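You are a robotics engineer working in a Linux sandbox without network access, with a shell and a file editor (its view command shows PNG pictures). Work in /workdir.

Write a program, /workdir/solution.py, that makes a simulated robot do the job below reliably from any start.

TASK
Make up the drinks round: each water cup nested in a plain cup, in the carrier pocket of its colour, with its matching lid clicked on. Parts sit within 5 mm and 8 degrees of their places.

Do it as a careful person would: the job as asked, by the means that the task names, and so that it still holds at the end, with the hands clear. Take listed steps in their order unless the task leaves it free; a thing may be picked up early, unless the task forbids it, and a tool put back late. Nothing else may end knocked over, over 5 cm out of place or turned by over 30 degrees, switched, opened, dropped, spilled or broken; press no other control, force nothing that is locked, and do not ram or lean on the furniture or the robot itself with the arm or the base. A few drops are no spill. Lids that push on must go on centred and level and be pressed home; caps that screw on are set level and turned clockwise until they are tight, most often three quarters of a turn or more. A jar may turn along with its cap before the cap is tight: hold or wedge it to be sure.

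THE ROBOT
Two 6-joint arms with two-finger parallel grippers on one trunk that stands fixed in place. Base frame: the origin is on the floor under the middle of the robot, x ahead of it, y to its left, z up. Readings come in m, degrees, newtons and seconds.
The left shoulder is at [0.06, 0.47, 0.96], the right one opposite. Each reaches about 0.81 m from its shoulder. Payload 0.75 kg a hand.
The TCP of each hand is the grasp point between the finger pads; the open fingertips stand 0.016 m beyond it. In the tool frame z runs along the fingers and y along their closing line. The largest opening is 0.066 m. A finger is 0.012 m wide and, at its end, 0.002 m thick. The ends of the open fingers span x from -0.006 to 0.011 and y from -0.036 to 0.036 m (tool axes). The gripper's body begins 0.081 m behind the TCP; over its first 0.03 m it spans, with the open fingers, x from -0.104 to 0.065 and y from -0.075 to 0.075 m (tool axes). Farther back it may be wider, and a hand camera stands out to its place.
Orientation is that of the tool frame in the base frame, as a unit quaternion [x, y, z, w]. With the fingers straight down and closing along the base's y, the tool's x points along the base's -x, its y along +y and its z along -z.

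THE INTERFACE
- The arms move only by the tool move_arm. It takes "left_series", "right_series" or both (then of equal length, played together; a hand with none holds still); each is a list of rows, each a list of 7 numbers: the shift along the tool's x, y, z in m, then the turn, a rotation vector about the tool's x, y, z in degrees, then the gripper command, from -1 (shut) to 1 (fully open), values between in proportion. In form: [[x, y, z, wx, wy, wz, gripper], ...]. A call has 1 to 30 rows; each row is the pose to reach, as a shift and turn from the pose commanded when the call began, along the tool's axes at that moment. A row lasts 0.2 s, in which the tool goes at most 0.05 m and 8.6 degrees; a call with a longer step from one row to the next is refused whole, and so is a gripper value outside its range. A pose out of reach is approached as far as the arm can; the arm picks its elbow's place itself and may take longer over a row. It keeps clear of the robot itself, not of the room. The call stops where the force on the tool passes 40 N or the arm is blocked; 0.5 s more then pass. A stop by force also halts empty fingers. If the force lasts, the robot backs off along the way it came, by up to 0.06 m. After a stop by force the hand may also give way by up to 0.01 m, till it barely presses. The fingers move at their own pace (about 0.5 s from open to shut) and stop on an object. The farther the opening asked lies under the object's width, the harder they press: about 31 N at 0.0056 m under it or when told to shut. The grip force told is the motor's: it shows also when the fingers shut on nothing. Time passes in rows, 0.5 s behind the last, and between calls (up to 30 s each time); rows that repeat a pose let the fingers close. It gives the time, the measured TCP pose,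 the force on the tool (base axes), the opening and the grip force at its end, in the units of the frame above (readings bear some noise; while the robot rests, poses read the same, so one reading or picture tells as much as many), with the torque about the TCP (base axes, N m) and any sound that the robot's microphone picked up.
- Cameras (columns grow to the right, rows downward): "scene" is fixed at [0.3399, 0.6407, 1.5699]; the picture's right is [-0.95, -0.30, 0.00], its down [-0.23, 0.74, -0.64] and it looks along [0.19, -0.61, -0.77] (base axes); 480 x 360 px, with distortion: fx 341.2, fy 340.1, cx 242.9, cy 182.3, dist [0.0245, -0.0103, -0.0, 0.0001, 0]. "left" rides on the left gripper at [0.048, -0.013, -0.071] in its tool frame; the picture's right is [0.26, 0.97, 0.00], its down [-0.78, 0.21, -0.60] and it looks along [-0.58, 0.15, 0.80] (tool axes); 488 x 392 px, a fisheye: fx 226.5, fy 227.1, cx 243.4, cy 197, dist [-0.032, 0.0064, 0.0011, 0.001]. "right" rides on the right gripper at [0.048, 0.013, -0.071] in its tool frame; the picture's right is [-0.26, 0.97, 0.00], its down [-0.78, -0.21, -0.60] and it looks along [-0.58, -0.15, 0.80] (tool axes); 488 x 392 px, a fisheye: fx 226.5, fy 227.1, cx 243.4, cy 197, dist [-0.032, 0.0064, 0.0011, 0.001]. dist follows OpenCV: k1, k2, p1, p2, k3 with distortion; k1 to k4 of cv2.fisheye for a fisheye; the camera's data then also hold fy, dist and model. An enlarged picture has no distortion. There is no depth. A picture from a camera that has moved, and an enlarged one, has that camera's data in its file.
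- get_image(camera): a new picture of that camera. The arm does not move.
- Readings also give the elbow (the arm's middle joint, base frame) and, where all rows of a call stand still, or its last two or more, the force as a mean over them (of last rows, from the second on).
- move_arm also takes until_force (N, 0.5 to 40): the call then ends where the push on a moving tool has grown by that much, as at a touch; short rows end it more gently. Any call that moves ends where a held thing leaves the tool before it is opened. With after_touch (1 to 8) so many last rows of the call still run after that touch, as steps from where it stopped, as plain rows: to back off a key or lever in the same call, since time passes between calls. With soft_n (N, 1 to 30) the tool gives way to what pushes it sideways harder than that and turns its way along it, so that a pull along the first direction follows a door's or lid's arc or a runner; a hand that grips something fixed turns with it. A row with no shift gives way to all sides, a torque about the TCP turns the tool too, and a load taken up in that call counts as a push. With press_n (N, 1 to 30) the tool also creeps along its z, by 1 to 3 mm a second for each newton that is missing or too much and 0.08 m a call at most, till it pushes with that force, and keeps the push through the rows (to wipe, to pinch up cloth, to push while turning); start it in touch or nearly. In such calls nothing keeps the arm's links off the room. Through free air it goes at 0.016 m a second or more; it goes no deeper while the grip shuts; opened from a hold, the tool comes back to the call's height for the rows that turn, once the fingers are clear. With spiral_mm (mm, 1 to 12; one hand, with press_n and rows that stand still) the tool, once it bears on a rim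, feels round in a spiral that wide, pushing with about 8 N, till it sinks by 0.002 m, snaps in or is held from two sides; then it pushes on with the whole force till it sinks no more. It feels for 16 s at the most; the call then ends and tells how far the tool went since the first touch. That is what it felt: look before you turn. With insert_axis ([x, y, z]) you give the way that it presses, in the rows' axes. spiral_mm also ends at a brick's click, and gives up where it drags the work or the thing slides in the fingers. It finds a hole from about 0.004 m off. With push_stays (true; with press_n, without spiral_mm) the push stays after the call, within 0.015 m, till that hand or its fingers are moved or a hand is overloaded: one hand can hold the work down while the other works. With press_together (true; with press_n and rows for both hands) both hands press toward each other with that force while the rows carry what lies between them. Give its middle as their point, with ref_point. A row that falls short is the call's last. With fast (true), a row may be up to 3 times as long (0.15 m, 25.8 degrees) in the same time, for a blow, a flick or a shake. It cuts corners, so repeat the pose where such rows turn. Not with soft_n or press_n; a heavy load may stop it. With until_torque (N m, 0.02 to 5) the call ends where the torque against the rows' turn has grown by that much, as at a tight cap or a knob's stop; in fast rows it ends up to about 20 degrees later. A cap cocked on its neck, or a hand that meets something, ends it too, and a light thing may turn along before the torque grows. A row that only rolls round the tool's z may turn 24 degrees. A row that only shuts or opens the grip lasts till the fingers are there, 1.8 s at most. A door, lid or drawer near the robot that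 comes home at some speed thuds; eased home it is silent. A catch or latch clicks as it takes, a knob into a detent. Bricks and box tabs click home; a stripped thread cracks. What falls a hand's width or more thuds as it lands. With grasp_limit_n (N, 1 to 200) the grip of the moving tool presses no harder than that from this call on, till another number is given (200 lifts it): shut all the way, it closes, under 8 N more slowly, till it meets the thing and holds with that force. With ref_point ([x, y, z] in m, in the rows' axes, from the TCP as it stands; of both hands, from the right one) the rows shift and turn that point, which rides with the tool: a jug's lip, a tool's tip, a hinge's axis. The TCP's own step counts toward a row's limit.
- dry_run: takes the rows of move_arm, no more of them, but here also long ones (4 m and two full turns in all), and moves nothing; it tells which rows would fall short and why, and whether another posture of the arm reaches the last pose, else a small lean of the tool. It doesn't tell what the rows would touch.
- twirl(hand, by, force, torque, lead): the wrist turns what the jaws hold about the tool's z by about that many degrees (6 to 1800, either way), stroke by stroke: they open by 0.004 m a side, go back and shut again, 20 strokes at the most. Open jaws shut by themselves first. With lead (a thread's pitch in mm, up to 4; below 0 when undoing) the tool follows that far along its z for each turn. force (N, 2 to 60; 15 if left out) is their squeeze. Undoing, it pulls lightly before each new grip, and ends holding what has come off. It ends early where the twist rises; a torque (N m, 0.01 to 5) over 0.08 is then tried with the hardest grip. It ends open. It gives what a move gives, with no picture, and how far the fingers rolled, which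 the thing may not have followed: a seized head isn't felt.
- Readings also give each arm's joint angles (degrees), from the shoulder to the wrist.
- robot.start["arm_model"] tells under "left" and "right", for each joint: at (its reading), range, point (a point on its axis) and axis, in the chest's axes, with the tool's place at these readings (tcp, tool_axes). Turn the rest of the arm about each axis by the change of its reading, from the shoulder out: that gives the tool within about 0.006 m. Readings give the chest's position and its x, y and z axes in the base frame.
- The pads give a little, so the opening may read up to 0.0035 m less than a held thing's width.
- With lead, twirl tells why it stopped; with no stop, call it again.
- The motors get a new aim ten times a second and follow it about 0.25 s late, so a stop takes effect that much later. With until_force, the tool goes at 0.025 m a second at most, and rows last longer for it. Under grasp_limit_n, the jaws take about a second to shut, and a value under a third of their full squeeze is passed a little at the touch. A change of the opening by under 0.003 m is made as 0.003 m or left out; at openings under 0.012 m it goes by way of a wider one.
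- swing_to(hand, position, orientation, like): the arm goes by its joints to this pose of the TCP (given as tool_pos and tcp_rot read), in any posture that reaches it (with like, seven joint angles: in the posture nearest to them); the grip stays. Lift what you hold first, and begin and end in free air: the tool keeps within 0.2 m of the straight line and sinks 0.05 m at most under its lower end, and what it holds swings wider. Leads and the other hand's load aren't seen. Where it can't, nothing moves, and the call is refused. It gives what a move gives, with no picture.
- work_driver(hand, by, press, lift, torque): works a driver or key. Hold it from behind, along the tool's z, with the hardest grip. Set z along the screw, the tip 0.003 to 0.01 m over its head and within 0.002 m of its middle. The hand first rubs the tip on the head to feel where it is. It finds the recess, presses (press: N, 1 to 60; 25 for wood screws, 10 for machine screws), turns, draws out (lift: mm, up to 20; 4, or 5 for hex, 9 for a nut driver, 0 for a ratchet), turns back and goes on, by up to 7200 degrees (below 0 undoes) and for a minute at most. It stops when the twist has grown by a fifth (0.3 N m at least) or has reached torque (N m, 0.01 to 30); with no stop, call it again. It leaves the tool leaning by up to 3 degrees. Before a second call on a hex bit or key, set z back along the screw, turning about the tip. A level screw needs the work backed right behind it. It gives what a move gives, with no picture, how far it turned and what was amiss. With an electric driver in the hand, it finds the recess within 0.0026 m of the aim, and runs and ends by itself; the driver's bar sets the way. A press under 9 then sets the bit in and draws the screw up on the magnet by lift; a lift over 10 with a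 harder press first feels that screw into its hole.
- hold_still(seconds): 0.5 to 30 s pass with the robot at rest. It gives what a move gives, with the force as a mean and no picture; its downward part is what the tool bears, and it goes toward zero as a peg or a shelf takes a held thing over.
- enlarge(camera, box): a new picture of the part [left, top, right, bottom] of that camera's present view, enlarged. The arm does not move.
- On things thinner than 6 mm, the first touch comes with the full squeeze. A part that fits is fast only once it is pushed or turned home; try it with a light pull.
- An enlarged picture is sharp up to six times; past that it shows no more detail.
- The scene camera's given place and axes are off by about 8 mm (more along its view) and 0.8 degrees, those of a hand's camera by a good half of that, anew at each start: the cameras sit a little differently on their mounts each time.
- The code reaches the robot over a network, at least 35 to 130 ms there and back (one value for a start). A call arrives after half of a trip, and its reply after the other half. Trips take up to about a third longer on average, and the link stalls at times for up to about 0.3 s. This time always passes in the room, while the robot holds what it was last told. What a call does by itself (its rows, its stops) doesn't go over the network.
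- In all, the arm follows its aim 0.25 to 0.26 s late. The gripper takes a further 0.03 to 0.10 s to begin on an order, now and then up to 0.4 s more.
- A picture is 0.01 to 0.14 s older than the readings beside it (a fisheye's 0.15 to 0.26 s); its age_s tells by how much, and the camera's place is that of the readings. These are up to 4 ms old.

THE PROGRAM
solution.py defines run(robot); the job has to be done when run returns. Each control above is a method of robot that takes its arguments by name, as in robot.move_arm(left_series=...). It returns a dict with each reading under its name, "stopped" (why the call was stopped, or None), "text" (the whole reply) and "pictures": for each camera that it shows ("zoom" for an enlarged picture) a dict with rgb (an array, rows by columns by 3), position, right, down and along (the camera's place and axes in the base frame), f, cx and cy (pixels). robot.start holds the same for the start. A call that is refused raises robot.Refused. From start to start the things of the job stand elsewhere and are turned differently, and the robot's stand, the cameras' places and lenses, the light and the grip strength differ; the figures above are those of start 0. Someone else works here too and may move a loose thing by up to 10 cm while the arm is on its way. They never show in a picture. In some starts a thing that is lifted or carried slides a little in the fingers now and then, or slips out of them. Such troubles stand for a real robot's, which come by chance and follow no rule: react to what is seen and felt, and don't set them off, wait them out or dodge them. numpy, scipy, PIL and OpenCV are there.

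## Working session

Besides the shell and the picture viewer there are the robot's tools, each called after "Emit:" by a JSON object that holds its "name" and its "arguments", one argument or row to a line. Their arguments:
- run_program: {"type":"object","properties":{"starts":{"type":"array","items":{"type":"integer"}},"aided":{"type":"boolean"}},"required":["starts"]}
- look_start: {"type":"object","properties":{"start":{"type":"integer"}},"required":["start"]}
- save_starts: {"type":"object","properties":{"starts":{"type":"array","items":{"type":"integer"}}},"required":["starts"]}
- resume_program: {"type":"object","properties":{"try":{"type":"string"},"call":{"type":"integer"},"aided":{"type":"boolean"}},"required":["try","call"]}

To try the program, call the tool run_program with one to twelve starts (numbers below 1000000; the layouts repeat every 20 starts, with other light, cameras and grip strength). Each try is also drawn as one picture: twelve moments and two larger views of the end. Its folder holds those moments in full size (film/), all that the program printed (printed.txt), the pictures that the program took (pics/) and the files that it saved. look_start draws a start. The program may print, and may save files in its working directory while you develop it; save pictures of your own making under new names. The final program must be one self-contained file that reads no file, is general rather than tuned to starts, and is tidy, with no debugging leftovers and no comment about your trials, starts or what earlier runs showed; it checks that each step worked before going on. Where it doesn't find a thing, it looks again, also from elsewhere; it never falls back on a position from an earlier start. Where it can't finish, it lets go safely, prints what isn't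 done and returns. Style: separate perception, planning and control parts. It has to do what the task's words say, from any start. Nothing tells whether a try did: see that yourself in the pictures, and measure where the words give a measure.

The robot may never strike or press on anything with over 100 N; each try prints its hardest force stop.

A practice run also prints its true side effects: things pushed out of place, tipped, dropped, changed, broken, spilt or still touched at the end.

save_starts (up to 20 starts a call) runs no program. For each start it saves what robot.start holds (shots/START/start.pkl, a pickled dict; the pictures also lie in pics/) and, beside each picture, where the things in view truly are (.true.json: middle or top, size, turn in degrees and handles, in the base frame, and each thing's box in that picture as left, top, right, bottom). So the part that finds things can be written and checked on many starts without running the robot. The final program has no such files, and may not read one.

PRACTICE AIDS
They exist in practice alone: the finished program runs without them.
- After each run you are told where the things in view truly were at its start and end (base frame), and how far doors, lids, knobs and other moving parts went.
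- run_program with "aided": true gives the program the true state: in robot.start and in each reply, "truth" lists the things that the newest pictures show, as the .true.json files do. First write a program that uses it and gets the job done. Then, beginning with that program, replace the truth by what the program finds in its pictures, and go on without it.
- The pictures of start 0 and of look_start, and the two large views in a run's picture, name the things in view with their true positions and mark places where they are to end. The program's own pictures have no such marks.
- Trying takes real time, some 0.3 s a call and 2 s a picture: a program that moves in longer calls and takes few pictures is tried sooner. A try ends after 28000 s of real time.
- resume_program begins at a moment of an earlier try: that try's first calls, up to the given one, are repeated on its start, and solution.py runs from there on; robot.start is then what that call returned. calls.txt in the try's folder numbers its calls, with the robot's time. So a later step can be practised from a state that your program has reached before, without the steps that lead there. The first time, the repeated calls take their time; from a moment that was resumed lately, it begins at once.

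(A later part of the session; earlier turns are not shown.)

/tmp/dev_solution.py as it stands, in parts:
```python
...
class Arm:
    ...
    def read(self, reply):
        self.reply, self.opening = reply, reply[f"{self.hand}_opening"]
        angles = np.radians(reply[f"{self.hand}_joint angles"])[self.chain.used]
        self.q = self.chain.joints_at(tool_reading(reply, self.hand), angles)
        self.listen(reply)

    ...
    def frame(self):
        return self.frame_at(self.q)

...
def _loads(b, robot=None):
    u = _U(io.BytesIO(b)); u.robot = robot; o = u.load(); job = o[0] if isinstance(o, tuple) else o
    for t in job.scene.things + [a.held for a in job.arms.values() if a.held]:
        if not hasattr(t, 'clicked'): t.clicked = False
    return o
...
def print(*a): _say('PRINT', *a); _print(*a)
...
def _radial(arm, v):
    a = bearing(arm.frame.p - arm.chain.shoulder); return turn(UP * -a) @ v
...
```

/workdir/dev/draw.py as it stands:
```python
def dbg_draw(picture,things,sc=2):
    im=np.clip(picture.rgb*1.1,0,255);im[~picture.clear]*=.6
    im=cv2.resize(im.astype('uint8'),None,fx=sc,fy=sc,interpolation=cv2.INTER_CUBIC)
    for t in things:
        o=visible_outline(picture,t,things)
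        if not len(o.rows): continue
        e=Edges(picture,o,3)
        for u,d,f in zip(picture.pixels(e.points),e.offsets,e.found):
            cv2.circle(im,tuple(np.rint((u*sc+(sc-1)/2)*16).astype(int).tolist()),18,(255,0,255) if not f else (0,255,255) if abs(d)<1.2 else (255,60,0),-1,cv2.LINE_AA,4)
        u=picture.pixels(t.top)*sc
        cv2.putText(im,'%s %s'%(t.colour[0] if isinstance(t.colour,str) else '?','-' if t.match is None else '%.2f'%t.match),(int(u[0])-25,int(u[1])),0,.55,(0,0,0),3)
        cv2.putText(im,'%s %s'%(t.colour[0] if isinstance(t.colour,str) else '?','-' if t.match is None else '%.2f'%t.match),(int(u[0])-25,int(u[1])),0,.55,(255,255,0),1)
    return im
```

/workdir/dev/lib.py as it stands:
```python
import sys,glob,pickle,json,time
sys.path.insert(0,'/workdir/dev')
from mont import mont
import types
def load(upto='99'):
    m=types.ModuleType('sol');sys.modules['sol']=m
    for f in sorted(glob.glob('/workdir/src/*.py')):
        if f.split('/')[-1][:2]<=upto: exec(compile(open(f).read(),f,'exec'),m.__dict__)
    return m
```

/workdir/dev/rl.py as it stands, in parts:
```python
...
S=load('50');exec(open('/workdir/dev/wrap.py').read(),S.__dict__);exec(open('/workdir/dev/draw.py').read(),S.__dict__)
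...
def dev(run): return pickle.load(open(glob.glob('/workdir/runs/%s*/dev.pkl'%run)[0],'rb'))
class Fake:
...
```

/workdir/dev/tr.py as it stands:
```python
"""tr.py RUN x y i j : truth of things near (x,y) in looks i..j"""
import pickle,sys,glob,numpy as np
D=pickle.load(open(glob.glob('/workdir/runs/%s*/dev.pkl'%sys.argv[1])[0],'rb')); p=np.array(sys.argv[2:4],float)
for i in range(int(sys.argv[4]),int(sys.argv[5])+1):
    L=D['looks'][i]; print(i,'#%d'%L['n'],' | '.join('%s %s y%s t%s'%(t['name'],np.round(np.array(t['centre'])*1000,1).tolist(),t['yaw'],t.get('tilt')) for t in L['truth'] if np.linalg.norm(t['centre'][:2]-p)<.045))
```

Emit:
{"name": "resume_program", "arguments": {
  "try": "020_start33",
  "call": 143
}}

```text
start 33: the program ran to its end; ended at 254 s after 0 calls; force stops 0; side effects: round red is still touched; picture: runs/021_start33/film.png
truly, at the start (base frame, m): cup carrier middle [0.49, 0.04, 0.771], turned -90.0 degrees; plain cup middle [0.549, 0.217, 0.786], turned -11.0 degrees; water cup middle [0.414, -0.289, 0.786], turned 127.0 degrees; plain cup middle [0.555, 0.354, 0.786], turned -116.0 degrees; water cup middle [0.43, -0.179, 0.786], turned -172.0 degrees; plain cup middle [0.424, 0.21, 0.786], turned 71.0 degrees; water cup middle [0.576, -0.274, 0.786], turned -50.0 degrees; plain cup middle [0.36, 0.306, 0.786], turned 127.0 degrees; water cup middle [0.544, -0.123, 0.786], turned 146.0 degrees; cup lid middle [0.337, -0.006, 0.763], turned -90.0 degrees; cup lid middle [0.322, 0.197, 0.763], turned -128.0 degrees; cup lid middle [0.324, -0.138, 0.763], turned -144.0 degrees; cup lid middle [0.337, 0.084, 0.763], turned -90.0 degrees; drinks tray middle [0.445, 0.04, 0.754], turned -90.0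 degrees
truly, at the end (base frame, m): cup carrier middle [0.49, 0.04, 0.771], turned -90.0 degrees; plain cup middle [0.537, -0.006, 0.79], turned -25.0 degrees; water cup middle [0.414, -0.289, 0.889], turned 126.0 degrees; plain cup middle [0.537, 0.086, 0.79], turned -145.0 degrees; water cup middle [0.537, -0.006, 0.804], turned -167.0 degrees; plain cup middle [0.445, -0.006, 0.79], turned 53.0 degrees; water cup middle [0.576, -0.274, 0.786], turned -50.0 degrees; plain cup middle [0.445, 0.086, 0.79], turned 109.0 degrees; water cup middle [0.544, -0.123, 0.786], turned 146.0 degrees; cup lid middle [0.337, -0.006, 0.763], turned -90.0 degrees; cup lid middle [0.322, 0.197, 0.763], turned -128.0 degrees; cup lid middle [0.324, -0.138, 0.763], turned -144.0 degrees; cup lid middle [0.337, 0.084, 0.763], turned -90.0 degrees; drinks tray middle [0.445, 0.04, 0.754], turned -90.0 degrees
```

Emit:
{"name": "resume_program", "arguments": {
  "try": "020_start33",
  "call": 145
}}

```text
start 33: the program ran to its end; ended at 260 s after 0 calls; force stops 0; side effects: round red is still touched; picture: runs/022_start33/film.png
truly, at the start (base frame, m): cup carrier middle [0.49, 0.04, 0.771], turned -90.0 degrees; plain cup middle [0.549, 0.217, 0.786], turned -11.0 degrees; water cup middle [0.414, -0.289, 0.786], turned 127.0 degrees; plain cup middle [0.555, 0.354, 0.786], turned -116.0 degrees; water cup middle [0.43, -0.179, 0.786], turned -172.0 degrees; plain cup middle [0.424, 0.21, 0.786], turned 71.0 degrees; water cup middle [0.576, -0.274, 0.786], turned -50.0 degrees; plain cup middle [0.36, 0.306, 0.786], turned 127.0 degrees; water cup middle [0.544, -0.123, 0.786], turned 146.0 degrees; cup lid middle [0.337, -0.006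, 0.763], turned -90.0 degrees; cup lid middle [0.322, 0.197, 0.763], turned -128.0 degrees; cup lid middle [0.324, -0.138, 0.763], turned -144.0 degrees; cup lid middle [0.337, 0.084, 0.763], turned -90.0 degrees; drinks tray middle [0.445, 0.04, 0.754], turned -90.0 degrees
truly, at the end (base frame, m): cup carrier middle [0.49, 0.04, 0.771], turned -90.0 degrees; plain cup middle [0.537, -0.006, 0.79], turned -25.0 degrees; water cup middle [0.535, 0.083, 0.89], turned 146.0 degrees; plain cup middle [0.537, 0.086, 0.79], turned -145.0 degrees; water cup middle [0.537, -0.006, 0.804], turned -167.0 degrees; plain cup middle [0.445, -0.006, 0.79], turned 53.0 degrees; water cup middle [0.576, -0.274, 0.786], turned -50.0 degrees; plain cup middle [0.445, 0.086, 0.79], turned 109.0 degrees; water cup middle [0.544, -0.123, 0.786], turned 146.0 degrees; cup lid middle [0.337, -0.006, 0.763], turned -90.0 degrees; cup lid middle [0.322, 0.197, 0.763], turned -128.0 degrees; cup lid middle [0.324, -0.138, 0.763], turned -144.0 degrees; cup lid middle [0.337, 0.084, 0.763], turned -90.0 degrees; drinks tray middle [0.445, 0.04, 0.754], turned -90.0 degrees; drinks leaflet middle [0.77, 0.064, 0.883], turned -102.0 degrees
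```

Emit:
{"name": "resume_program", "arguments": {
  "try": "020_start33",
  "call": 196
}}

```text
start 33: the program ran to its end; ended at 357 s after 0 calls; force stops 0; side effects: something was spilt; picture: runs/023_start33/film.png
truly, at the start (base frame, m): cup carrier middle [0.49, 0.04, 0.771], turned -90.0 degrees; plain cup middle [0.549, 0.217, 0.786], turned -11.0 degrees; water cup middle [0.414, -0.289, 0.786], turned 127.0 degrees; plain cup middle [0.555, 0.354, 0.786], turned -116.0 degrees; water cup middle [0.43, -0.179, 0.786], turned -172.0 degrees; plain cup middle [0.424, 0.21, 0.786], turned 71.0 degrees; water cup middle [0.576, -0.274, 0.786], turned -50.0 degrees; plain cup middle [0.36, 0.306, 0.786], turned 127.0 degrees; water cup middle [0.544, -0.123, 0.786], turned 146.0 degrees; cup lid middle [0.337, -0.006, 0.763], turned -90.0 degrees; cup lid middle [0.322, 0.197, 0.763], turned -128.0 degrees; cup lid middle [0.324, -0.138, 0.763], turned -144.0 degrees; cup lid middle [0.337, 0.084, 0.763], turned -90.0 degrees; drinks tray middle [0.445, 0.04, 0.754], turned -90.0 degrees
truly, at the end (base frame, m): cup carrier middle [0.49, 0.042, 0.771], turned -89.0 degrees; plain cup middle [0.536, -0.004, 0.79], turned -26.0 degrees; water cup middle [0.534, 0.088, 0.803], turned 117.0 degrees; plain cup middle [0.534, 0.088, 0.79], turned -171.0 degrees; water cup middle [0.536, -0.004, 0.804], turned -168.0 degrees; plain cup middle [0.444, -0.005, 0.79], turned 51.0 degrees; water cup middle [0.443, 0.088, 0.803], turned -39.0 degrees; plain cup middle [0.443, 0.088, 0.79], turned 87.0 degrees; water cup middle [0.444, -0.005, 0.802], turned 159.0 degrees; cup lid middle [0.337, -0.006, 0.763], turned -90.0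 degrees; cup lid middle [0.322, 0.197, 0.763], turned -128.0 degrees; cup lid middle [0.324, -0.138, 0.763], turned -144.0 degrees; cup lid middle [0.337, 0.084, 0.763], turned -90.0 degrees; drinks tray middle [0.445, 0.04, 0.754], turned -90.0 degrees
```

```bash
cd /workdir; sed -n 276,420p runs/020_start33/log.txt | grep "push\|ODD\|LOOK\|SEATED" | cut -c1-150
```

```text
  #206 LOOK69 l t372 [ 0.   0.2 -0.1] [0. 0. 0.] HELD 1.00 sq0.004 [1.4 0.6 0.2] [-0.1  0.   0.1] C:96 rwc:86 
  #208 LOOK70 l t377 [-0.1  0.2 -0.1] [0. 0. 0.] HELD 1.00 sq0.008 [-0.4  0.  -0.1] [0.2 0.4 0.2] C:95 pc:87 bwc:96 rwc:95 ywc:100 
  #212 LOOK71 l t382 [ 0.1  0.  -0.1] [-0. -0.  0.] HELD 1.00 sq-0.001 [ 0.5 -0.  -0.3] [-0.1 -0.2  0.2] C:89 pc:80 rwc:100 ywc:100 
   #218 push 2 [-1.5 -0.1 -3.9] [ 0.1  0.2 -0. ] F [ 8.8 -0.7  4. ] op 0.0498
   #219 push 5 [-2.5 -0.5 -4.8] [0.1 0.5 0.1] F [-4.   0.2  5.4] op 0.0494
   #220 push 8 [-2.8 -0.6 -5.3] [-0.   0.6 -0. ] F [-0.1 -1.2  8.3] op 0.0494
   #221 ODD {'heard': 'snap'}
   #221 push 11 [-3.2 -0.3 -6.4] [0.  0.8 0.1] F [-1.4 -0.6 11.3] op 0.0494
  #224 LOOK72 l t400 [ 0.1  0.1 -0.1] [ 0.1 -0.1 -0. ]  C:100 rwc:100 ywc:100 bl:100 
 SEATED blue lid [-0.4  0.2 -2.9] [-0.9  0.3 -1.1] 1.0 [533.5  -1.4 827.9]
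  #226 LOOK73 l t403 [ 0.2  0.1 -1. ] [ 0. -0.  0.]  C:93 gl:100 yl:100 rl:98 pc:63 pc:75 rwc:49 ywc:100 gwc:100 
  #229 LOOK74 l t409 [-0.   0.3  0.2] [-0.1  0.1  0. ]  C:100 yl:100 rl:100 
  #231 LOOK75 l t411 [ 0.1 -0.1  0.4] [-0. -0. -0.]  C:96 yl:100 rl:100 
  #234 LOOK76 l t417 [-0.3 -0.4 -0.4] [ 0.1 -0.  -0. ] HELD 0.97 sq0.004 [ 0.6 -0.5  1.2] [ 0.1  0.3 -0.1] C:91 gl:100 yl:100 rwc:52 gwc:100 
  #236 LOOK77 l t421 [0.3 0.2 0.4] [-0.  -0.1  0.1] HELD 0.94 sq0.006 [-0.2  0.   0.1] [-0.   0.1  0.2] C:92 pc:92 rwc:93 ywc:100 gwc:100 
  #238 LOOK78 l t424 [-0.1  0.  -0.1] [-0. -0.  0.] HELD 0.88 sq0.010 [-0.1  0.   0.1] [ 0.1 -0.   0.1] C:94 pc:94 gwc:100 
   #244 push 2 [-0.3  0.4 -0.8] [ 0.   0.  -0.1] F [2.7 1.1 5.1] op 0.0498
   #245 push 5 [-2.4  0.4 -4.6] [-0.1  0.6 -0.1] F [ 1.7 -1.   4.5] op 0.0498
   #246 push 8 [-3.2  0.3 -5.6] [-0.   0.8 -0.2] F [-5.8 -1.3  6.4] op 0.0498
   #247 push 11 [-3.6  0.3 -6. ] [-0.1  0.9 -0.2] F [ 2.6 -0.4 10.4] op 0.0498
  #249 LOOK79 l t439 [-0.1 -0.1 -0. ] [0. 0. 0.] HELD 0.98 sq0.014 [ 0.  -0.1  0.3] [-0.7 -2.  -0.1] C:90 pc:97 ywc:100 gwc:100 
   #252 push 2 [-1.6  0.2 -4.1] [-0.1  0.5  0. ] F [ 4.1 -0.7  3.3] op 0.0498
   #253 push 5 [-2.5  0.4 -6.1] [-0.1  0.7 -0.1] F [ 6.9 -0.3  7.1] op 0.0498
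   #254 push 8 [-2.9  0.4 -6.5] [-0.1  0.7  0.1] F [ 0.5 -0.3  8.8] op 0.0498
   #255 ODD {'heard': 'snap'}
   #255 push 11 [-3.5  0.8 -7.9] [-0.1  0.9  0.1] F [ 4.3 -0.1 12.1] op 0.0498
  #258 LOOK80 l t452 [0.2 0.1 0.1] [ 0.1  0.  -0.1]  C:92 pc:89 ywc:100 gwc:100 bl:82 rl:100 
 SEATED red lid [-0.   0.6 -1.9] [-0.7  0.3 -0.1] 1.0 [531.4  90.1 827.3]
  #260 LOOK81 l t456 [ 0.5  0.5 -0.4] [-0.1  0.1 -0.1]  C:93 yl:100 pc:84 pc:79 ywc:100 bl:84 
  #262 LOOK82 l t460 [-0.2  0.   0. ] [-0.   0.2  0.1]  C:95 yl:100 pc:84 ywc:100 bl:91 
  #266 LOOK83 l t466 [-0.1 -0.2  0.1] [-0.   0.1 -0. ]  C:100 yl:100 ywc:70 bl:59 
  #269 LOOK84 l t472 [-0.  -0.2  0.2] [ 0.  -0.1 -0.1] HELD 0.98 sq0.007 [ 0.2 -0.9  0.4] [-0.1  0.1  0. ] C:92 ywc:100 gwc:100 
  #271 LOOK85 l t476 [-0.  0.  0.] [ 0.  -0.2  0.1] HELD 1.00 sq0.006 [-0. -0. -0.] [-0.1  0.1  0.2] C:84 gl:100 ywc:100 gwc:100 bl:81 rl:84 
  #273 LOOK86 l t478 [ 0.1  0.1 -0.3] [-0.  -0.1  0. ] HELD 0.98 sq0.004 [ 0.2  0.1 -0.2] [ 0.2 -0.2  0.1] C:91 gl:100 gwc:100 rl:85 
   #278 push 2 [-2.1  0.1 -3.6] [-0.   0.8  0. ] F [-14.6  -0.2   1.5] op 0.0494
   #279 push 5 [-1.5 -0.1 -4.5] [ 0.   0.5 -0. ] F [-5.7  0.5  6.2] op 0.0494
   #280 push 8 [-1.8 -0.2 -5.1] [-0.   0.6 -0.1] F [-7.6 -0.5  9.4] op 0.0494
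   #281 ODD {'heard': 'snap'}
   #281 push 11 [-2.  -0.2 -6.3] [-0.1  0.7 -0.1] F [ 5.1 -0.4 13. ] op 0.0494
  #284 LOOK87 l t495 [ 0.2 -0.1  0. ] [-0.1 -0.  -0. ]  C:90 gl:100 pc:97 gwc:100 bl:86 rl:84 yl:100 
 SEATED yellow lid [-0.6  0.8 -2.1] [-0.2  0.1  0.5] 1.0 [441.7  -3.  827.4]
  #286 LOOK88 l t498 [-0.1 -0.3  0.4] [0.1 0.1 0. ]  gl:100 
  #288 LOOK89 l t502 [-0.3 -0.  -0.3] [0.1 0.1 0. ]  gl:100 
  #290 LOOK90 l t505 [ 0.  -0.1  0.1] [ 0. -0.  0.]  gl:100 
  #293 LOOK91 l t511 [-0.   0.   0.3] [-0. -0.  0.] HELD 1.00 sq0.001 [-0.1  0.1  0.5] [0.1 0.4 0.5]  
  #295 LOOK92 l t515 [ 0.   0.2 -0.1] [0.  0.1 0. ] HELD 0.97 sq0.006 [-0.2 -0.1 -1.4] [-0.2  0.   4.4] C:95 gwc:88 yl:80 
  #297 LOOK93 l t518 [ 0.2  0.  -0.1] [-0.2  0.1  0. ] HELD 0.98 sq0.008 [-0.2 -0.1  0.2] [ 0.1 -0.2  1.2] C:91 pc:85 bl:96 rl:100 yl:69 
   #299 push 2 [-2.1  0.4 -3.4] [0.  0.7 0.2] F [-4.7  0.1  3. ] op 0.0494
   #300 push 5 [-2.1 -0.1 -4.1] [-0.   0.7  0.3] F [-1.8 -0.3  6.1] op 0.0494
   #301 push 8 [-2.4 -0.3 -4.6] [-0.1  0.8  0.1] F [ 1.8 -0.2  8.4] op 0.0494
   #302 push 11 [-2.8 -0.2 -5.4] [-0.2  0.8  0.4] F [ 0.9  0.4 11.7] op 0.0494
  #306 LOOK94 l t530 [ 0.3  0.1 -0.1] [ 0. -0. -0.] HELD 0.95 sq0.009 [0.1 0.  0. ] [ 0.2 -0.7  0.5] C:93 pc:97 bl:96 rl:98 yl:62 
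   #308 push 2 [-1.1  0.2 -2.6] [-0.   0.3  0.3] F [-3.7  1.3  2.7] op 0.0494
   #309 push 5 [-2.7 -0.7 -6. ] [-0.3  0.8  0.2] F [-1.5  0.1  4.1] op 0.0494
   #310 push 8 [-2.8 -0.6 -6.5] [-0.2  0.9  0.2] F [ 3.4 -0.5  8.9] op 0.0494
   #311 ODD {'heard': 'snap'}
   #311 push 11 [-3.7 -0.2 -7.6] [-0.3  1.   0.4] F [ 6.  -1.5  9.7] op 0.0494
  #314 LOOK95 l t542 [-0.2 -0.3 -0.1] [ 0.1 -0.1 -0.1]  C:94 pc:93 bl:94 rl:87 yl:77 gl:100 
 SEATED green lid [ 1.2  0.5 -2.4] [-0.3  0.2 -0.7] 1.0 [439.7  89.  827.2]
```

Emit:
{"name": "resume_program", "arguments": {
  "try": "020_start33",
  "call": 155
}}

```text
start 33: the program ran to its end; ended at 277 s after 0 calls; force stops 0; side effects: something was spilt; picture: runs/024_start33/film.png
truly, at the start (base frame, m): cup carrier middle [0.49, 0.04, 0.771], turned -90.0 degrees; plain cup middle [0.549, 0.217, 0.786], turned -11.0 degrees; water cup middle [0.414, -0.289, 0.786], turned 127.0 degrees; plain cup middle [0.555, 0.354, 0.786], turned -116.0 degrees; water cup middle [0.43, -0.179, 0.786], turned -172.0 degrees; plain cup middle [0.424, 0.21, 0.786], turned 71.0 degrees; water cup middle [0.576, -0.274, 0.786], turned -50.0 degrees; plain cup middle [0.36, 0.306, 0.786], turned 127.0 degrees; water cup middle [0.544, -0.123, 0.786], turned 146.0 degrees; cup lid middle [0.337, -0.006, 0.763], turned -90.0 degrees; cup lid middle [0.322, 0.197, 0.763], turned -128.0 degrees; cup lid middle [0.324, -0.138, 0.763], turned -144.0 degrees; cup lid middle [0.337, 0.084, 0.763], turned -90.0 degrees; drinks tray middle [0.445, 0.04, 0.754], turned -90.0 degrees
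truly, at the end (base frame, m): cup carrier middle [0.49, 0.041, 0.771], turned -89.0 degrees; plain cup middle [0.536, -0.004, 0.79], turned -26.0 degrees; water cup middle [0.534, 0.088, 0.803], turned 117.0 degrees; plain cup middle [0.534, 0.088, 0.79], turned -171.0 degrees; water cup middle [0.536, -0.004, 0.804], turned -168.0 degrees; plain cup middle [0.446, -0.005, 0.79], turned 54.0 degrees; water cup middle [0.576, -0.274, 0.786], turned -50.0 degrees; plain cup middle [0.443, 0.088, 0.79], turned 111.0 degrees; water cup middle [0.544, -0.123, 0.786], turned 146.0 degrees; cup lid middle [0.337, -0.006, 0.763], turned -90.0 degrees; cup lid middle [0.322, 0.197, 0.763], turned -128.0 degrees; cup lid middle [0.324, -0.138, 0.763], turned -144.0 degrees; cup lid middle [0.337, 0.084, 0.763], turned -90.0 degrees; drinks tray middle [0.445, 0.04, 0.754], turned -90.0 degrees; drinks leaflet middle [0.77, 0.064, 0.883], turned -102.0 degrees
```

Emit:
{"name": "resume_program", "arguments": {
  "try": "020_start41",
  "call": 192
}}

```text
start 41: the program ran to its end; ended at 327 s after 0 calls; force stops 0; side effects: something was spilt; picture: runs/025_start41/film.png
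truly, at the start (base frame, m): cup carrier middle [0.53, 0.013, 0.771], turned -89.0 degrees; plain cup middle [0.6, 0.162, 0.786], turned -15.0 degrees; water cup middle [0.39, -0.295, 0.786], turned 2.0 degrees; plain cup middle [0.512, 0.31, 0.786], turned 140.0 degrees; water cup middle [0.476, -0.211, 0.786], turned -72.0 degrees; plain cup middle [0.471, 0.184, 0.786], turned -161.0 degrees; water cup middle [0.544, -0.314, 0.786], turned -3.0 degrees; plain cup middle [0.396, 0.291, 0.786], turned 164.0 degrees; water cup middle [0.577, -0.144, 0.786], turned -84.0 degrees; cup lid middle [0.377, -0.034, 0.763], turned -89.0 degrees; cup lid middle [0.374, 0.146, 0.763], turned -89.0 degrees; cup lid middle [0.372, -0.178, 0.763], turned -165.0 degrees; cup lid middle [0.376, 0.056, 0.763], turned -89.0 degrees; drinks tray middle [0.485, 0.013, 0.754], turned -89.0 degrees
truly, at the end (base frame, m): cup carrier middle [0.53, 0.015, 0.771], turned -90.0 degrees; plain cup middle [0.576, 0.062, 0.79], turned -30.0 degrees; water cup middle [0.576, 0.062, 0.803], turned 24.0 degrees; plain cup middle [0.483, 0.06, 0.79], turned 110.0 degrees; water cup middle [0.577, -0.03, 0.803], turned -65.0 degrees; plain cup middle [0.483, -0.03, 0.79], turned -177.0 degrees; water cup middle [0.483, 0.06, 0.806], turned 33.0 degrees; plain cup middle [0.577, -0.03, 0.79], turned 151.0 degrees; water cup middle [0.483, -0.03, 0.804], turned -77.0 degrees; cup lid middle [0.377, -0.034, 0.763], turned -89.0 degrees; cup lid middle [0.374, 0.146, 0.763], turned -89.0 degrees; cup lid middle [0.372, -0.178, 0.763], turned -165.0 degrees; cup lid middle [0.376, 0.056, 0.763], turned -89.0 degrees; drinks tray middle [0.485, 0.013, 0.754], turned -89.0 degrees; drinks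 leaflet middle [0.796, -0.017, 0.883], turned -95.0 degrees
```

```bash
cd /workdir; sed -n 215,261p runs/020_start33/log.txt | cut -c1-200 | sed 's/want.*F/F/'; sed -n 190,201p runs/020_start41/log.txt | cut -c1-200| sed 's/want.*F/F/'
```

```text
  #161 LOOK54 r t286 [-0.1  0.1  0.4] [-0.  0.  0.]  C:91 ywc:80 gwc:100 
  steered z0.755 [ 0.8  0.4 -0. ] [-0.1 -0.1  0.3] q [36.4 45.6 67.6 -2.4 47.4  1.4]
   #162 fingers 0.047 -> 0.0536 force 6.6 drift [-0.3  0.3 -0.2]
   #163 r move n10 err [ 0.2 -1.2 -1.2] [0.1 0.4 0.1] F [-0.8, -0.5, -8.9]
  #164 LOOK55 r t293 [-0.3 -0.  -0.2] [-0.  -0.1 -0.1] HELD 0.81 sq0.116 [-0.1  0.9  0.5] [-0.3 -0.3 -0. ] C:96 gwc:100 pc:88 pc:95 pc:88 bwc:100 
STEP at call 164
 DELIVER yellow water cup
   #165 r move n8 err [ 0.7 -0.6 -0.9] [ 0.1  0.3 -0.1] F [-8.3, -12.2, -2.2]
  #166 LOOK56 r t296 [ 0.3  0.2 -0.1] [0.1 0.1 0. ] HELD 0.83 sq0.117 [ 0.   0.  -0.2] [0.1 0.1 0. ] C:97 yl:98 bl:100 pc:98 pc:98 
   #167 r move n6 err [2.2 1.  2. ] [ 0.1 -0.1 -0.2] F [3.6, 3.1, 4.6]
   #168 r move n1 err [ 0.2  0.7 -1. ] [ 0.2  0.1 -0.1] F [14.4, 18.5, -1.5]
  #169 LOOK57 r t300 [ 0.  -0.2  0. ] [ 0.  0. -0.] HELD 0.81 sq0.106 [ 0.3 -0.1 -1.2] [0.2 0.4 0. ] C:99 yl:100 bl:100 pc:95 pc:97 
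  steered z0.829 [ 0.5  0.5 -2.2] [ 0.4  0.5 -0.1] q [51.3 42.9 58.  -3.  60.2  4.3]
   #170 r move n9 err [-0.9  0.6 -0.4] [-0.   0.1  0.1] F [1.1, 0.5, 2.2]
   #171 fingers 0.066 -> 0.0661 force 0.1 drift [ 0.7  0.1 -0.1]
   #172 r move n9 err [ 0.2 -0.2  0.7] [-0.2 -0.2  0. ] F [-1.3, -1.5, -5.8]
  #173 LOOK58 r t308 [ 0.3 -0.1 -0. ] [-0.   0.   0.1]  C:95 yl:96 bl:100 pc:97 bwc:98 rwc:100 ywc:98 
 SEATED yellow water cup [-1.4 -0.4 -0.9] [   0.1   -0.5 -168. ] 0.9838563664497177 [441.8  -4.4 771.4]
STEP at call 173
TAKE right green water cup [ 574.5 -272.   755.2] pocket 1 tilt 36 cost 2.3
   #174 r move n10 err [2.3 0.5 3.2] [-0.1 -0.4 -0.2] F [13.2, 5.6, -0.3]
  #175 LOOK59 r t312 [-0.3  0.4  0.1] [ 0.1 -0.1  0. ]  C:100 gwc:100 
   #176 r move n13 err [ 1.8 -0.9  1.5] [-0.  -0.1 -0.1] F [3.5, 1.8, 4.5]
   #177 r move n1 err [ 0.1 -1.1 -0.1] [-0.  -0.  -0.3] F [9.0, 1.9, 0.0]
  #178 LOOK60 r t318 [0.2 0.3 0. ] [-0.1  0.1  0.1]  C:92 gwc:91 
  steered z0.779 [ 0.5 -0.9 -0.1] [-0.2  0.  -0.4] q [20.9 29.5 98.2  3.2 17.1 -6. ]
   #179 r move n5 err [-0.2 -0.8  2.8] [-0.1 -0.2  0.1] F [3.4, 1.4, 5.7]
   #180 r move n1 err [ 1.4 -0.   2.3] [-0.  -0.1  0. ] F [-9.5, -2.8, 2.6]
   #181 r move n1 err [ 0.2 -0.5  0.7] [-0.1 -0.1 -0.1] F [3.9, 1.4, 4.1]
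  #182 LOOK61 r t323 [0.1 0.  0.4] [ 0.1  0.2 -0. ]  gwc:89 
  steered z0.755 [-0.  -0.4  1.1] [-0.1  0.1 -0.2] q [20.9 32.2 99.   5.3 13.5 -8.4]
   #183 fingers 0.047 -> 0.0543 force 6.6 drift [0.5 0.8 0. ]
   #184 r move n10 err [-1.8 -1.6 -1.8] [-0.2  0.3  0.1] F [-0.6, -0.8, -7.1]
  #185 LOOK62 r t329 [ 0.  -0.4  0. ] [ 0.  -0.2 -0.1] HELD 0.91 sq0.102 [1.2 0.9 0.4] [ 0.1 -0.7 -0. ] C:100 
STEP at call 185
 DELIVER green water cup
   #186 r move n17 err [-0.2 -0.3 -2.1] [ 0.  -0.1 -0.2] F [-13.7, -21.5, -3.5]
  #187 LOOK63 r t334 [-0.4  0.3  0.1] [ 0.  -0.1  0.1] HELD 0.89 sq0.118 [ 0.1 -0.1  0.2] [-0.1 -1.5  0. ] C:95 bl:100 pc:82 pc:99 bwc:97 rwc:91 
   #188 r move n6 err [-0.2 -0.1  0.4] [ 0.1 -0.   0.3] F [-7.6, -13.6, -0.2]
  #189 LOOK64 r t336 [ 0.  -0.2  0.2] [-0.1 -0.  -0. ] HELD 0.83 sq0.120 [-0.2 -0.1  0. ] [-0.   0.1 -0. ] C:99 bl:100 pc:91 pc:93 bwc:98 rwc:66 ywc:100 
  steered z0.829 [-0.1 -0.3  0.6] [-0.  -0.1  0.3] q [56.3 51.8 45.  -3.  50.3  3. ]
   #190 r move n9 err [-1.2 -0.  -2.8] [ 0.1  0.3 -0.2] F [3.7, 4.7, 4.2]
   #191 r move n1 err [0.2 0.4 0.5] [ 0.2 -0.2 -0.1] F [4.6, 7.9, -5.2]
   #192 fingers 0.066 -> 0.0661 force 0.0 drift [1.1 0.2 0.7]
   #193 r move n9 err [1.3 1.6 1.8] [ 0.4 -0.2  0.3] F [-2.0, -2.5, -6.8]
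  #194 LOOK65 r t346 [ 0.1 -0.1 -0.1] [ 0.  0. -0.]  C:83 bl:100 pc:77 bwc:94 rwc:100 gwc:97 
 SEATED green water cup [0.  0.2 0.3] [   0.2    0.3 -150. ] 0.9690556482802279 [440.4  88.6 772.8]
   #142 r move n19 err [-1.2  0.3 -5.3] [0.3 0.3 0. ] F [-17.7, -18.8, -1.0]
  #143 LOOK49 r t243 [-0.3  0.1  0. ] [0.1 0.  0. ] HELD 0.84 sq0.090 [-0.7  0.1  0.9] [-0.1 -1.  -0. ] pc:83 
   #144 r move n5 err [ 0.8  1.1 -2.8] [-0.   0.1 -0.1] F [-17.3, -16.0, 1.4]
  #145 LOOK50 r t245 [-0.  -0.3 -0.1] [-0. -0.  0.] HELD 0.93 sq0.080 [ 0.3  0.  -0.8] [0.3 1.3 0. ] pc:94 
  steered z0.829 [ 1.1  0.7 -3.7] [0.2 1.4 0.2] q [45.  57.3 43.9  8.5 26.8 -8.1]
   #146 r move n9 err [-0.3 -0.2 -2.3] [0.  0.2 0.1] F [0.1, -0.5, 3.5]
   #147 r move n1 err [-1.5  1.4 -2.3] [0.1 0.3 0.3] F [19.2, 17.8, -6.7]
   #148 r move n1 err [-0.1 -0.3 -0.2] [-0.1 -0.  -0.1] F [-9.9, -9.5, -2.5]
   #149 fingers 0.066 -> 0.0657 force 0.1 drift [0.5 0.5 1. ]
   #150 r move n9 err [-1.  -0.4 -0.2] [ 0.1  0.2 -0.2] F [-0.6, -1.2, -6.6]
  #151 LOOK51 r t256 [-2.  -0.6 -0.7] [-0.1  0.2 -0.1]  rwc:100 
 SEATED red water cup [ 1.   0.8 -0.8] [   0.6    0.  -162.1] 1.0000000000000002 [574.1  60.7 771.7]
```

Emit:
{"name": "resume_program", "arguments": {
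  "try": "020_start33",
  "call": 152
}}

```text
start 33: the program ran to its end; ended at 271 s after 0 calls; force stops 0; side effects: round red is still touched; picture: runs/026_start33/film.png
truly, at the start (base frame, m): cup carrier middle [0.49, 0.04, 0.771], turned -90.0 degrees; plain cup middle [0.549, 0.217, 0.786], turned -11.0 degrees; water cup middle [0.414, -0.289, 0.786], turned 127.0 degrees; plain cup middle [0.555, 0.354, 0.786], turned -116.0 degrees; water cup middle [0.43, -0.179, 0.786], turned -172.0 degrees; plain cup middle [0.424, 0.21, 0.786], turned 71.0 degrees; water cup middle [0.576, -0.274, 0.786], turned -50.0 degrees; plain cup middle [0.36, 0.306, 0.786], turned 127.0 degrees; water cup middle [0.544, -0.123, 0.786], turned 146.0 degrees; cup lid middle [0.337, -0.006, 0.763], turned -90.0 degrees; cup lid middle [0.322, 0.197, 0.763], turned -128.0 degrees; cup lid middle [0.324, -0.138, 0.763], turned -144.0 degrees; cup lid middle [0.337, 0.084, 0.763], turned -90.0 degrees; drinks tray middle [0.445, 0.04, 0.754], turned -90.0 degrees
truly, at the end (base frame, m): cup carrier middle [0.49, 0.04, 0.771], turned -90.0 degrees; plain cup middle [0.537, -0.006, 0.79], turned -25.0 degrees; water cup middle [0.536, 0.086, 0.807], turned 146.0 degrees; plain cup middle [0.536, 0.087, 0.79], turned -143.0 degrees; water cup middle [0.537, -0.006, 0.804], turned -167.0 degrees; plain cup middle [0.445, -0.006, 0.79], turned 53.0 degrees; water cup middle [0.576, -0.274, 0.786], turned -50.0 degrees; plain cup middle [0.445, 0.086, 0.79], turned 109.0 degrees; water cup middle [0.544, -0.123, 0.786], turned 146.0 degrees; cup lid middle [0.337, -0.006, 0.763], turned -90.0 degrees; cup lid middle [0.322, 0.197, 0.763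], turned -128.0 degrees; cup lid middle [0.324, -0.138, 0.763], turned -144.0 degrees; cup lid middle [0.337, 0.084, 0.763], turned -90.0 degrees; drinks tray middle [0.445, 0.04, 0.754], turned -90.0 degrees; drinks leaflet middle [0.77, 0.064, 0.883], turned -102.0 degrees
```

```bash
cd /workdir/dev; python3 tr.py 020_start33 .535 .086 48 51; python3 tr.py 020_start41 .575 .062 49 51;  OMP_NUM_THREADS=1 python3 rl.py 020_start33 48 49 50 51 >/dev/null
```

```text
48 #143 plain cup [537.0, 86.0, 790.0] y-145.0 t0
49 #145 water cup [535.0, 83.0, 890.0] y146.0 t1 | plain cup [537.0, 86.0, 790.0] y-145.0 t0
50 #148 water cup [535.0, 86.0, 859.0] y146.0 t1 | plain cup [537.0, 86.0, 790.0] y-145.0 t0
51 #155 water cup [534.0, 88.0, 803.0] y117.0 t0 | plain cup [534.0, 88.0, 790.0] y-171.0 t0
49 #143 plain cup [575.0, 58.0, 790.0] y-27.0 t0 | water cup [572.0, 57.0, 883.0] y21.0 t2
50 #145 plain cup [575.0, 58.0, 790.0] y-27.0 t0 | water cup [575.0, 60.0, 857.0] y21.0 t1
51 #151 plain cup [576.0, 62.0, 790.0] y-30.0 t0 | water cup [576.0, 62.0, 803.0] y24.0 t0
```

View /workdir/pics/m.png

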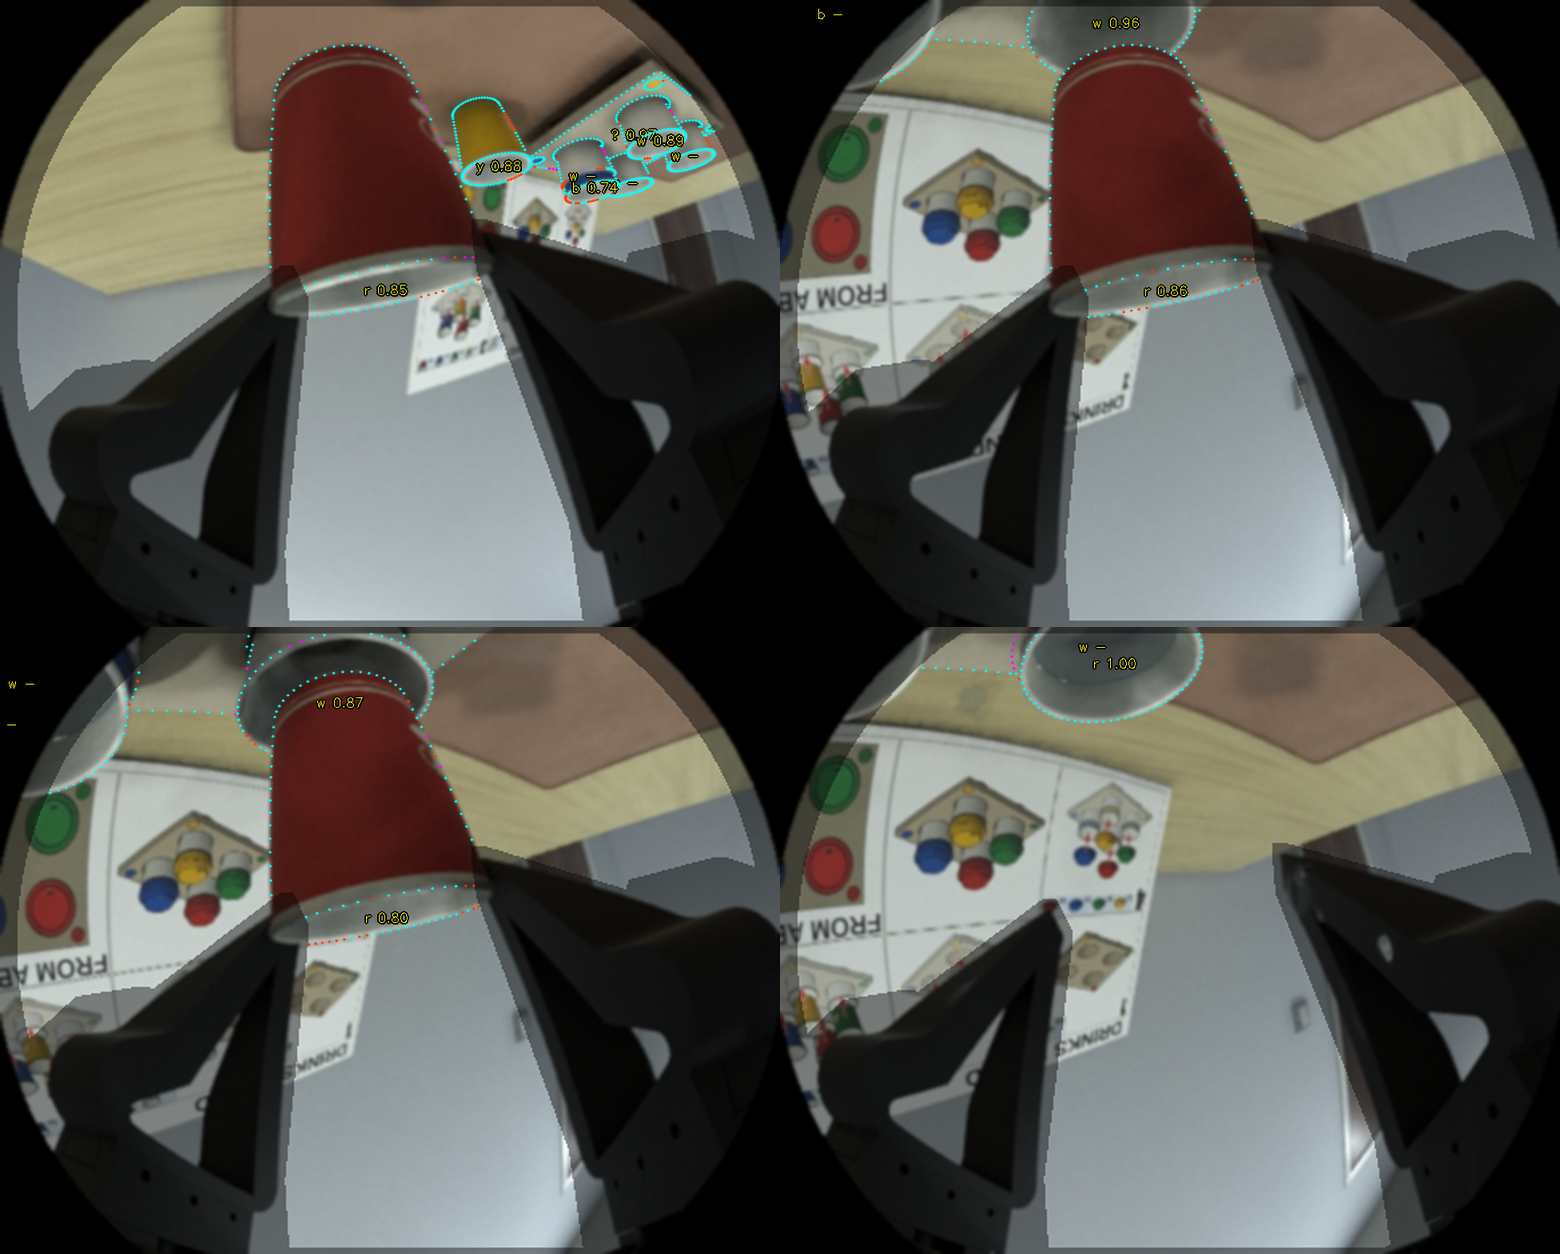

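Emit:
{"name": "resume_program", "arguments": {
  "try": "020_start33",
  "call": 153
}}

```text
start 33: the program ran to its end; ended at 273 s after 0 calls; force stops 0; side effects: something was spilt; picture: runs/027_start33/film.png
truly, at the start (base frame, m): cup carrier middle [0.49, 0.04, 0.771], turned -90.0 degrees; plain cup middle [0.549, 0.217, 0.786], turned -11.0 degrees; water cup middle [0.414, -0.289, 0.786], turned 127.0 degrees; plain cup middle [0.555, 0.354, 0.786], turned -116.0 degrees; water cup middle [0.43, -0.179, 0.786], turned -172.0 degrees; plain cup middle [0.424, 0.21, 0.786], turned 71.0 degrees; water cup middle [0.576, -0.274, 0.786], turned -50.0 degrees; plain cup middle [0.36, 0.306, 0.786], turned 127.0 degrees; water cup middle [0.544, -0.123, 0.786], turned 146.0 degrees; cup lid middle [0.337, -0.006, 0.763], turned -90.0 degrees; cup lid middle [0.322, 0.197, 0.763], turned -128.0 degrees; cup lid middle [0.324, -0.138, 0.763], turned -144.0 degrees; cup lid middle [0.337, 0.084, 0.763], turned -90.0 degrees; drinks tray middle [0.445, 0.04, 0.754], turned -90.0 degrees
truly, at the end (base frame, m): cup carrier middle [0.49, 0.041, 0.771], turned -89.0 degrees; plain cup middle [0.536, -0.004, 0.79], turned -26.0 degrees; water cup middle [0.534, 0.088, 0.803], turned 117.0 degrees; plain cup middle [0.534, 0.088, 0.79], turned -171.0 degrees; water cup middle [0.536, -0.004, 0.804], turned -168.0 degrees; plain cup middle [0.446, -0.005, 0.79], turned 54.0 degrees; water cup middle [0.576, -0.274, 0.786], turned -50.0 degrees; plain cup middle [0.443, 0.088, 0.79], turned 111.0 degrees; water cup middle [0.544, -0.123, 0.786], turned 146.0 degrees; cup lid middle [0.337, -0.006, 0.763], turned -90.0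 degrees; cup lid middle [0.322, 0.197, 0.763], turned -128.0 degrees; cup lid middle [0.324, -0.138, 0.763], turned -144.0 degrees; cup lid middle [0.337, 0.084, 0.763], turned -90.0 degrees; drinks tray middle [0.445, 0.04, 0.754], turned -90.0 degrees; drinks leaflet middle [0.77, 0.064, 0.883], turned -102.0 degrees
```

```bash
cd /workdir/dev; cat > s2.py <<'E'
"""water-cup releases: jolts"""
from rl import *
rows=[]
for run in sorted(sum((glob.glob('/workdir/runs/%s_*'%a) for a in sys.argv[1:]),[])):
    D=pickle.load(open(run+'/dev.pkl','rb')); calls={c[0]:c for c in D['calls']}; prev=None
    for i,L in enumerate(D['looks']):
        job=S._loads(L['state'],Fake(L)); arm=job.arms[L['hand']]
        if prev and not arm.held:
            pj,pa,PL=prev; lc=pa.frame@(UP*.031)
            near=lambda T,nm,p:min((t for t in T if t['name']==nm),key=lambda t:np.linalg.norm(np.array(t['centre'][:2])-p[:2]),default=None)
            w0,w1,p0,p1=[near(T,n,lc) for n in('water cup','plain cup') for T in (PL['truth'],L['truth'])]
            if all(x and np.linalg.norm(x['centre'][:2]-lc[:2])<.012 for x in (w0,w1,p0,p1)):
                k=[n for n in range(PL['n']+1,L['n']) if 'grasp_limit_n' in calls[n][2]][0]
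                e=np.array(w0['centre'])-lc; pa.read(calls[k-1][3]); off=S._radial(pa,pa.frame@(UP*.031)+e-p0['centre'])*1000; f0=pa.frame
                pa.read(calls[k][3]); dr=S._radial(pa,pa.frame.p-f0.p)*1000
                rows.append((run[-11:],np.degrees(np.arccos(-pa.grip.R[2,2])),off,dr,(w1['yaw']-w0['yaw']+180)%360-180,(p1['yaw']-p0['yaw']+180)%360-180,np.linalg.norm(np.array(p1['centre'])-p0['centre'])*1000,w1['centre'][2]*1000,calls[k][3].get('heard')))
        prev=(job,arm,L) if arm.held and arm.held.kind=='cup' and arm.held.colour!='white' else None
A=np.array([[r[1],r[2][2],abs(r[4]),abs(r[5]),r[6],np.linalg.norm(r[2][:2])] for r in rows]); print(len(A))
for lo,hi in ((0,18),(18,26),(26,34),(34,42),(42,60)):
    a=A[(A[:,0]>=lo)&(A[:,0]<hi)]
    if len(a): print('tilt',lo,hi,len(a),'plain yaw',np.sort(a[:,3]).astype(int))
for lo,hi in ((0,15),(15,16),(16,17),(17,18),(18,19),(19,30)):
    a=A[(A[:,1]>=lo)&(A[:,1]<hi)]
    if len(a): print('height',lo,hi,len(a),'plain yaw',np.sort(a[:,3]).astype(int))
for r in sorted(rows,key=lambda r:-r[6])[:8]: print(r[0],'tilt %.0f'%r[1],*r[2:6],'shift %.1f'%r[6],*r[7:])
E
OMP_NUM_THREADS=1 python3 s2.py 015 016 020
```

```text
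117
tilt 0 18 26 plain yaw [0 0 0 0 0 1 1 1 1 1 1 2 2 2 2 2 2 2 2 2 3 3 3 4 5 6]
tilt 18 26 19 plain yaw [ 0  0  1  1  1  1  2  2  2  2  2  3  3  3  4  4  6 13 43]
tilt 26 34 27 plain yaw [0 0 0 0 0 0 1 1 1 1 1 2 2 2 2 2 3 3 3 3 3 4 4 5 5 6 6]
tilt 34 42 22 plain yaw [ 0  0  0  0  0  0  1  1  1  1  1  1  2  2  2  4  5  5  6  8 10 37]
tilt 42 60 23 plain yaw [ 0  0  0  0  1  1  1  1  1  1  1  2  2  2  2  3  3  3  3  4  4 13 26]
height 0 15 2 plain yaw [2 3]
height 15 16 16 plain yaw [0 0 0 1 1 1 1 1 2 2 2 2 4 4 5 6]
height 16 17 30 plain yaw [ 0  0  0  0  0  0  0  1  1  1  1  1  1  1  2  2  2  2  2  2  2  3  3  3  4  4  4  5 13 26]
height 17 18 41 plain yaw [ 0  0  0  0  0  0  0  0  0  1  1  1  1  1  1  1  1  1  1  2  2  2  2  2  2  2  2  3  3  3  3  3  3  3  3  4  5  5  6 10 13]
height 18 19 21 plain yaw [ 0  0  0  0  1  1  1  1  1  2  2  2  2  2  2  3  4  6  6  6 43]
height 19 30 7 plain yaw [ 1  3  3  4  5  8 37]
020_start30 tilt 50 [-1.   1.8 17.6] [-1.5 -0.3 -2.4] -17.0 -13.0 shift 4.1 803.0 None
020_start41 tilt 53 [-0.5  0.5 17.5] [0.5 0.5 1. ] 3.0 -3.0 shift 4.1 803.0 None
020_start33 tilt 52 [-1.3  0.8 16.6] [0.  0.6 0.2] -29.0 -26.0 shift 3.6 803.0 None
016_start37 tilt 54 [-2.2  0.3 16.3] [-0.6 -0.6 -0.4] 0.0 0.0 shift 2.8 802.0 None
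020_start30 tilt 28 [ 2.8 -0.5 17.8] [ 0.  -0.1  0.4] -1.0 0.0 shift 2.8 805.0 None
/015_start0 tilt 50 [-1.1 -0.4 16.1] [-0.7 -0.3  0.1] 0.0 1.0 shift 2.2 805.0 None
/015_start0 tilt 39 [-2.7 -0.2 18.1] [ 0.6 -0.   0.2] 0.0 0.0 shift 2.2 803.0 None
015_start16 tilt 31 [-2.2 -0.2 17.6] [0.8 0.3 0.2] 0.0 5.0 shift 2.2 803.0 None
```

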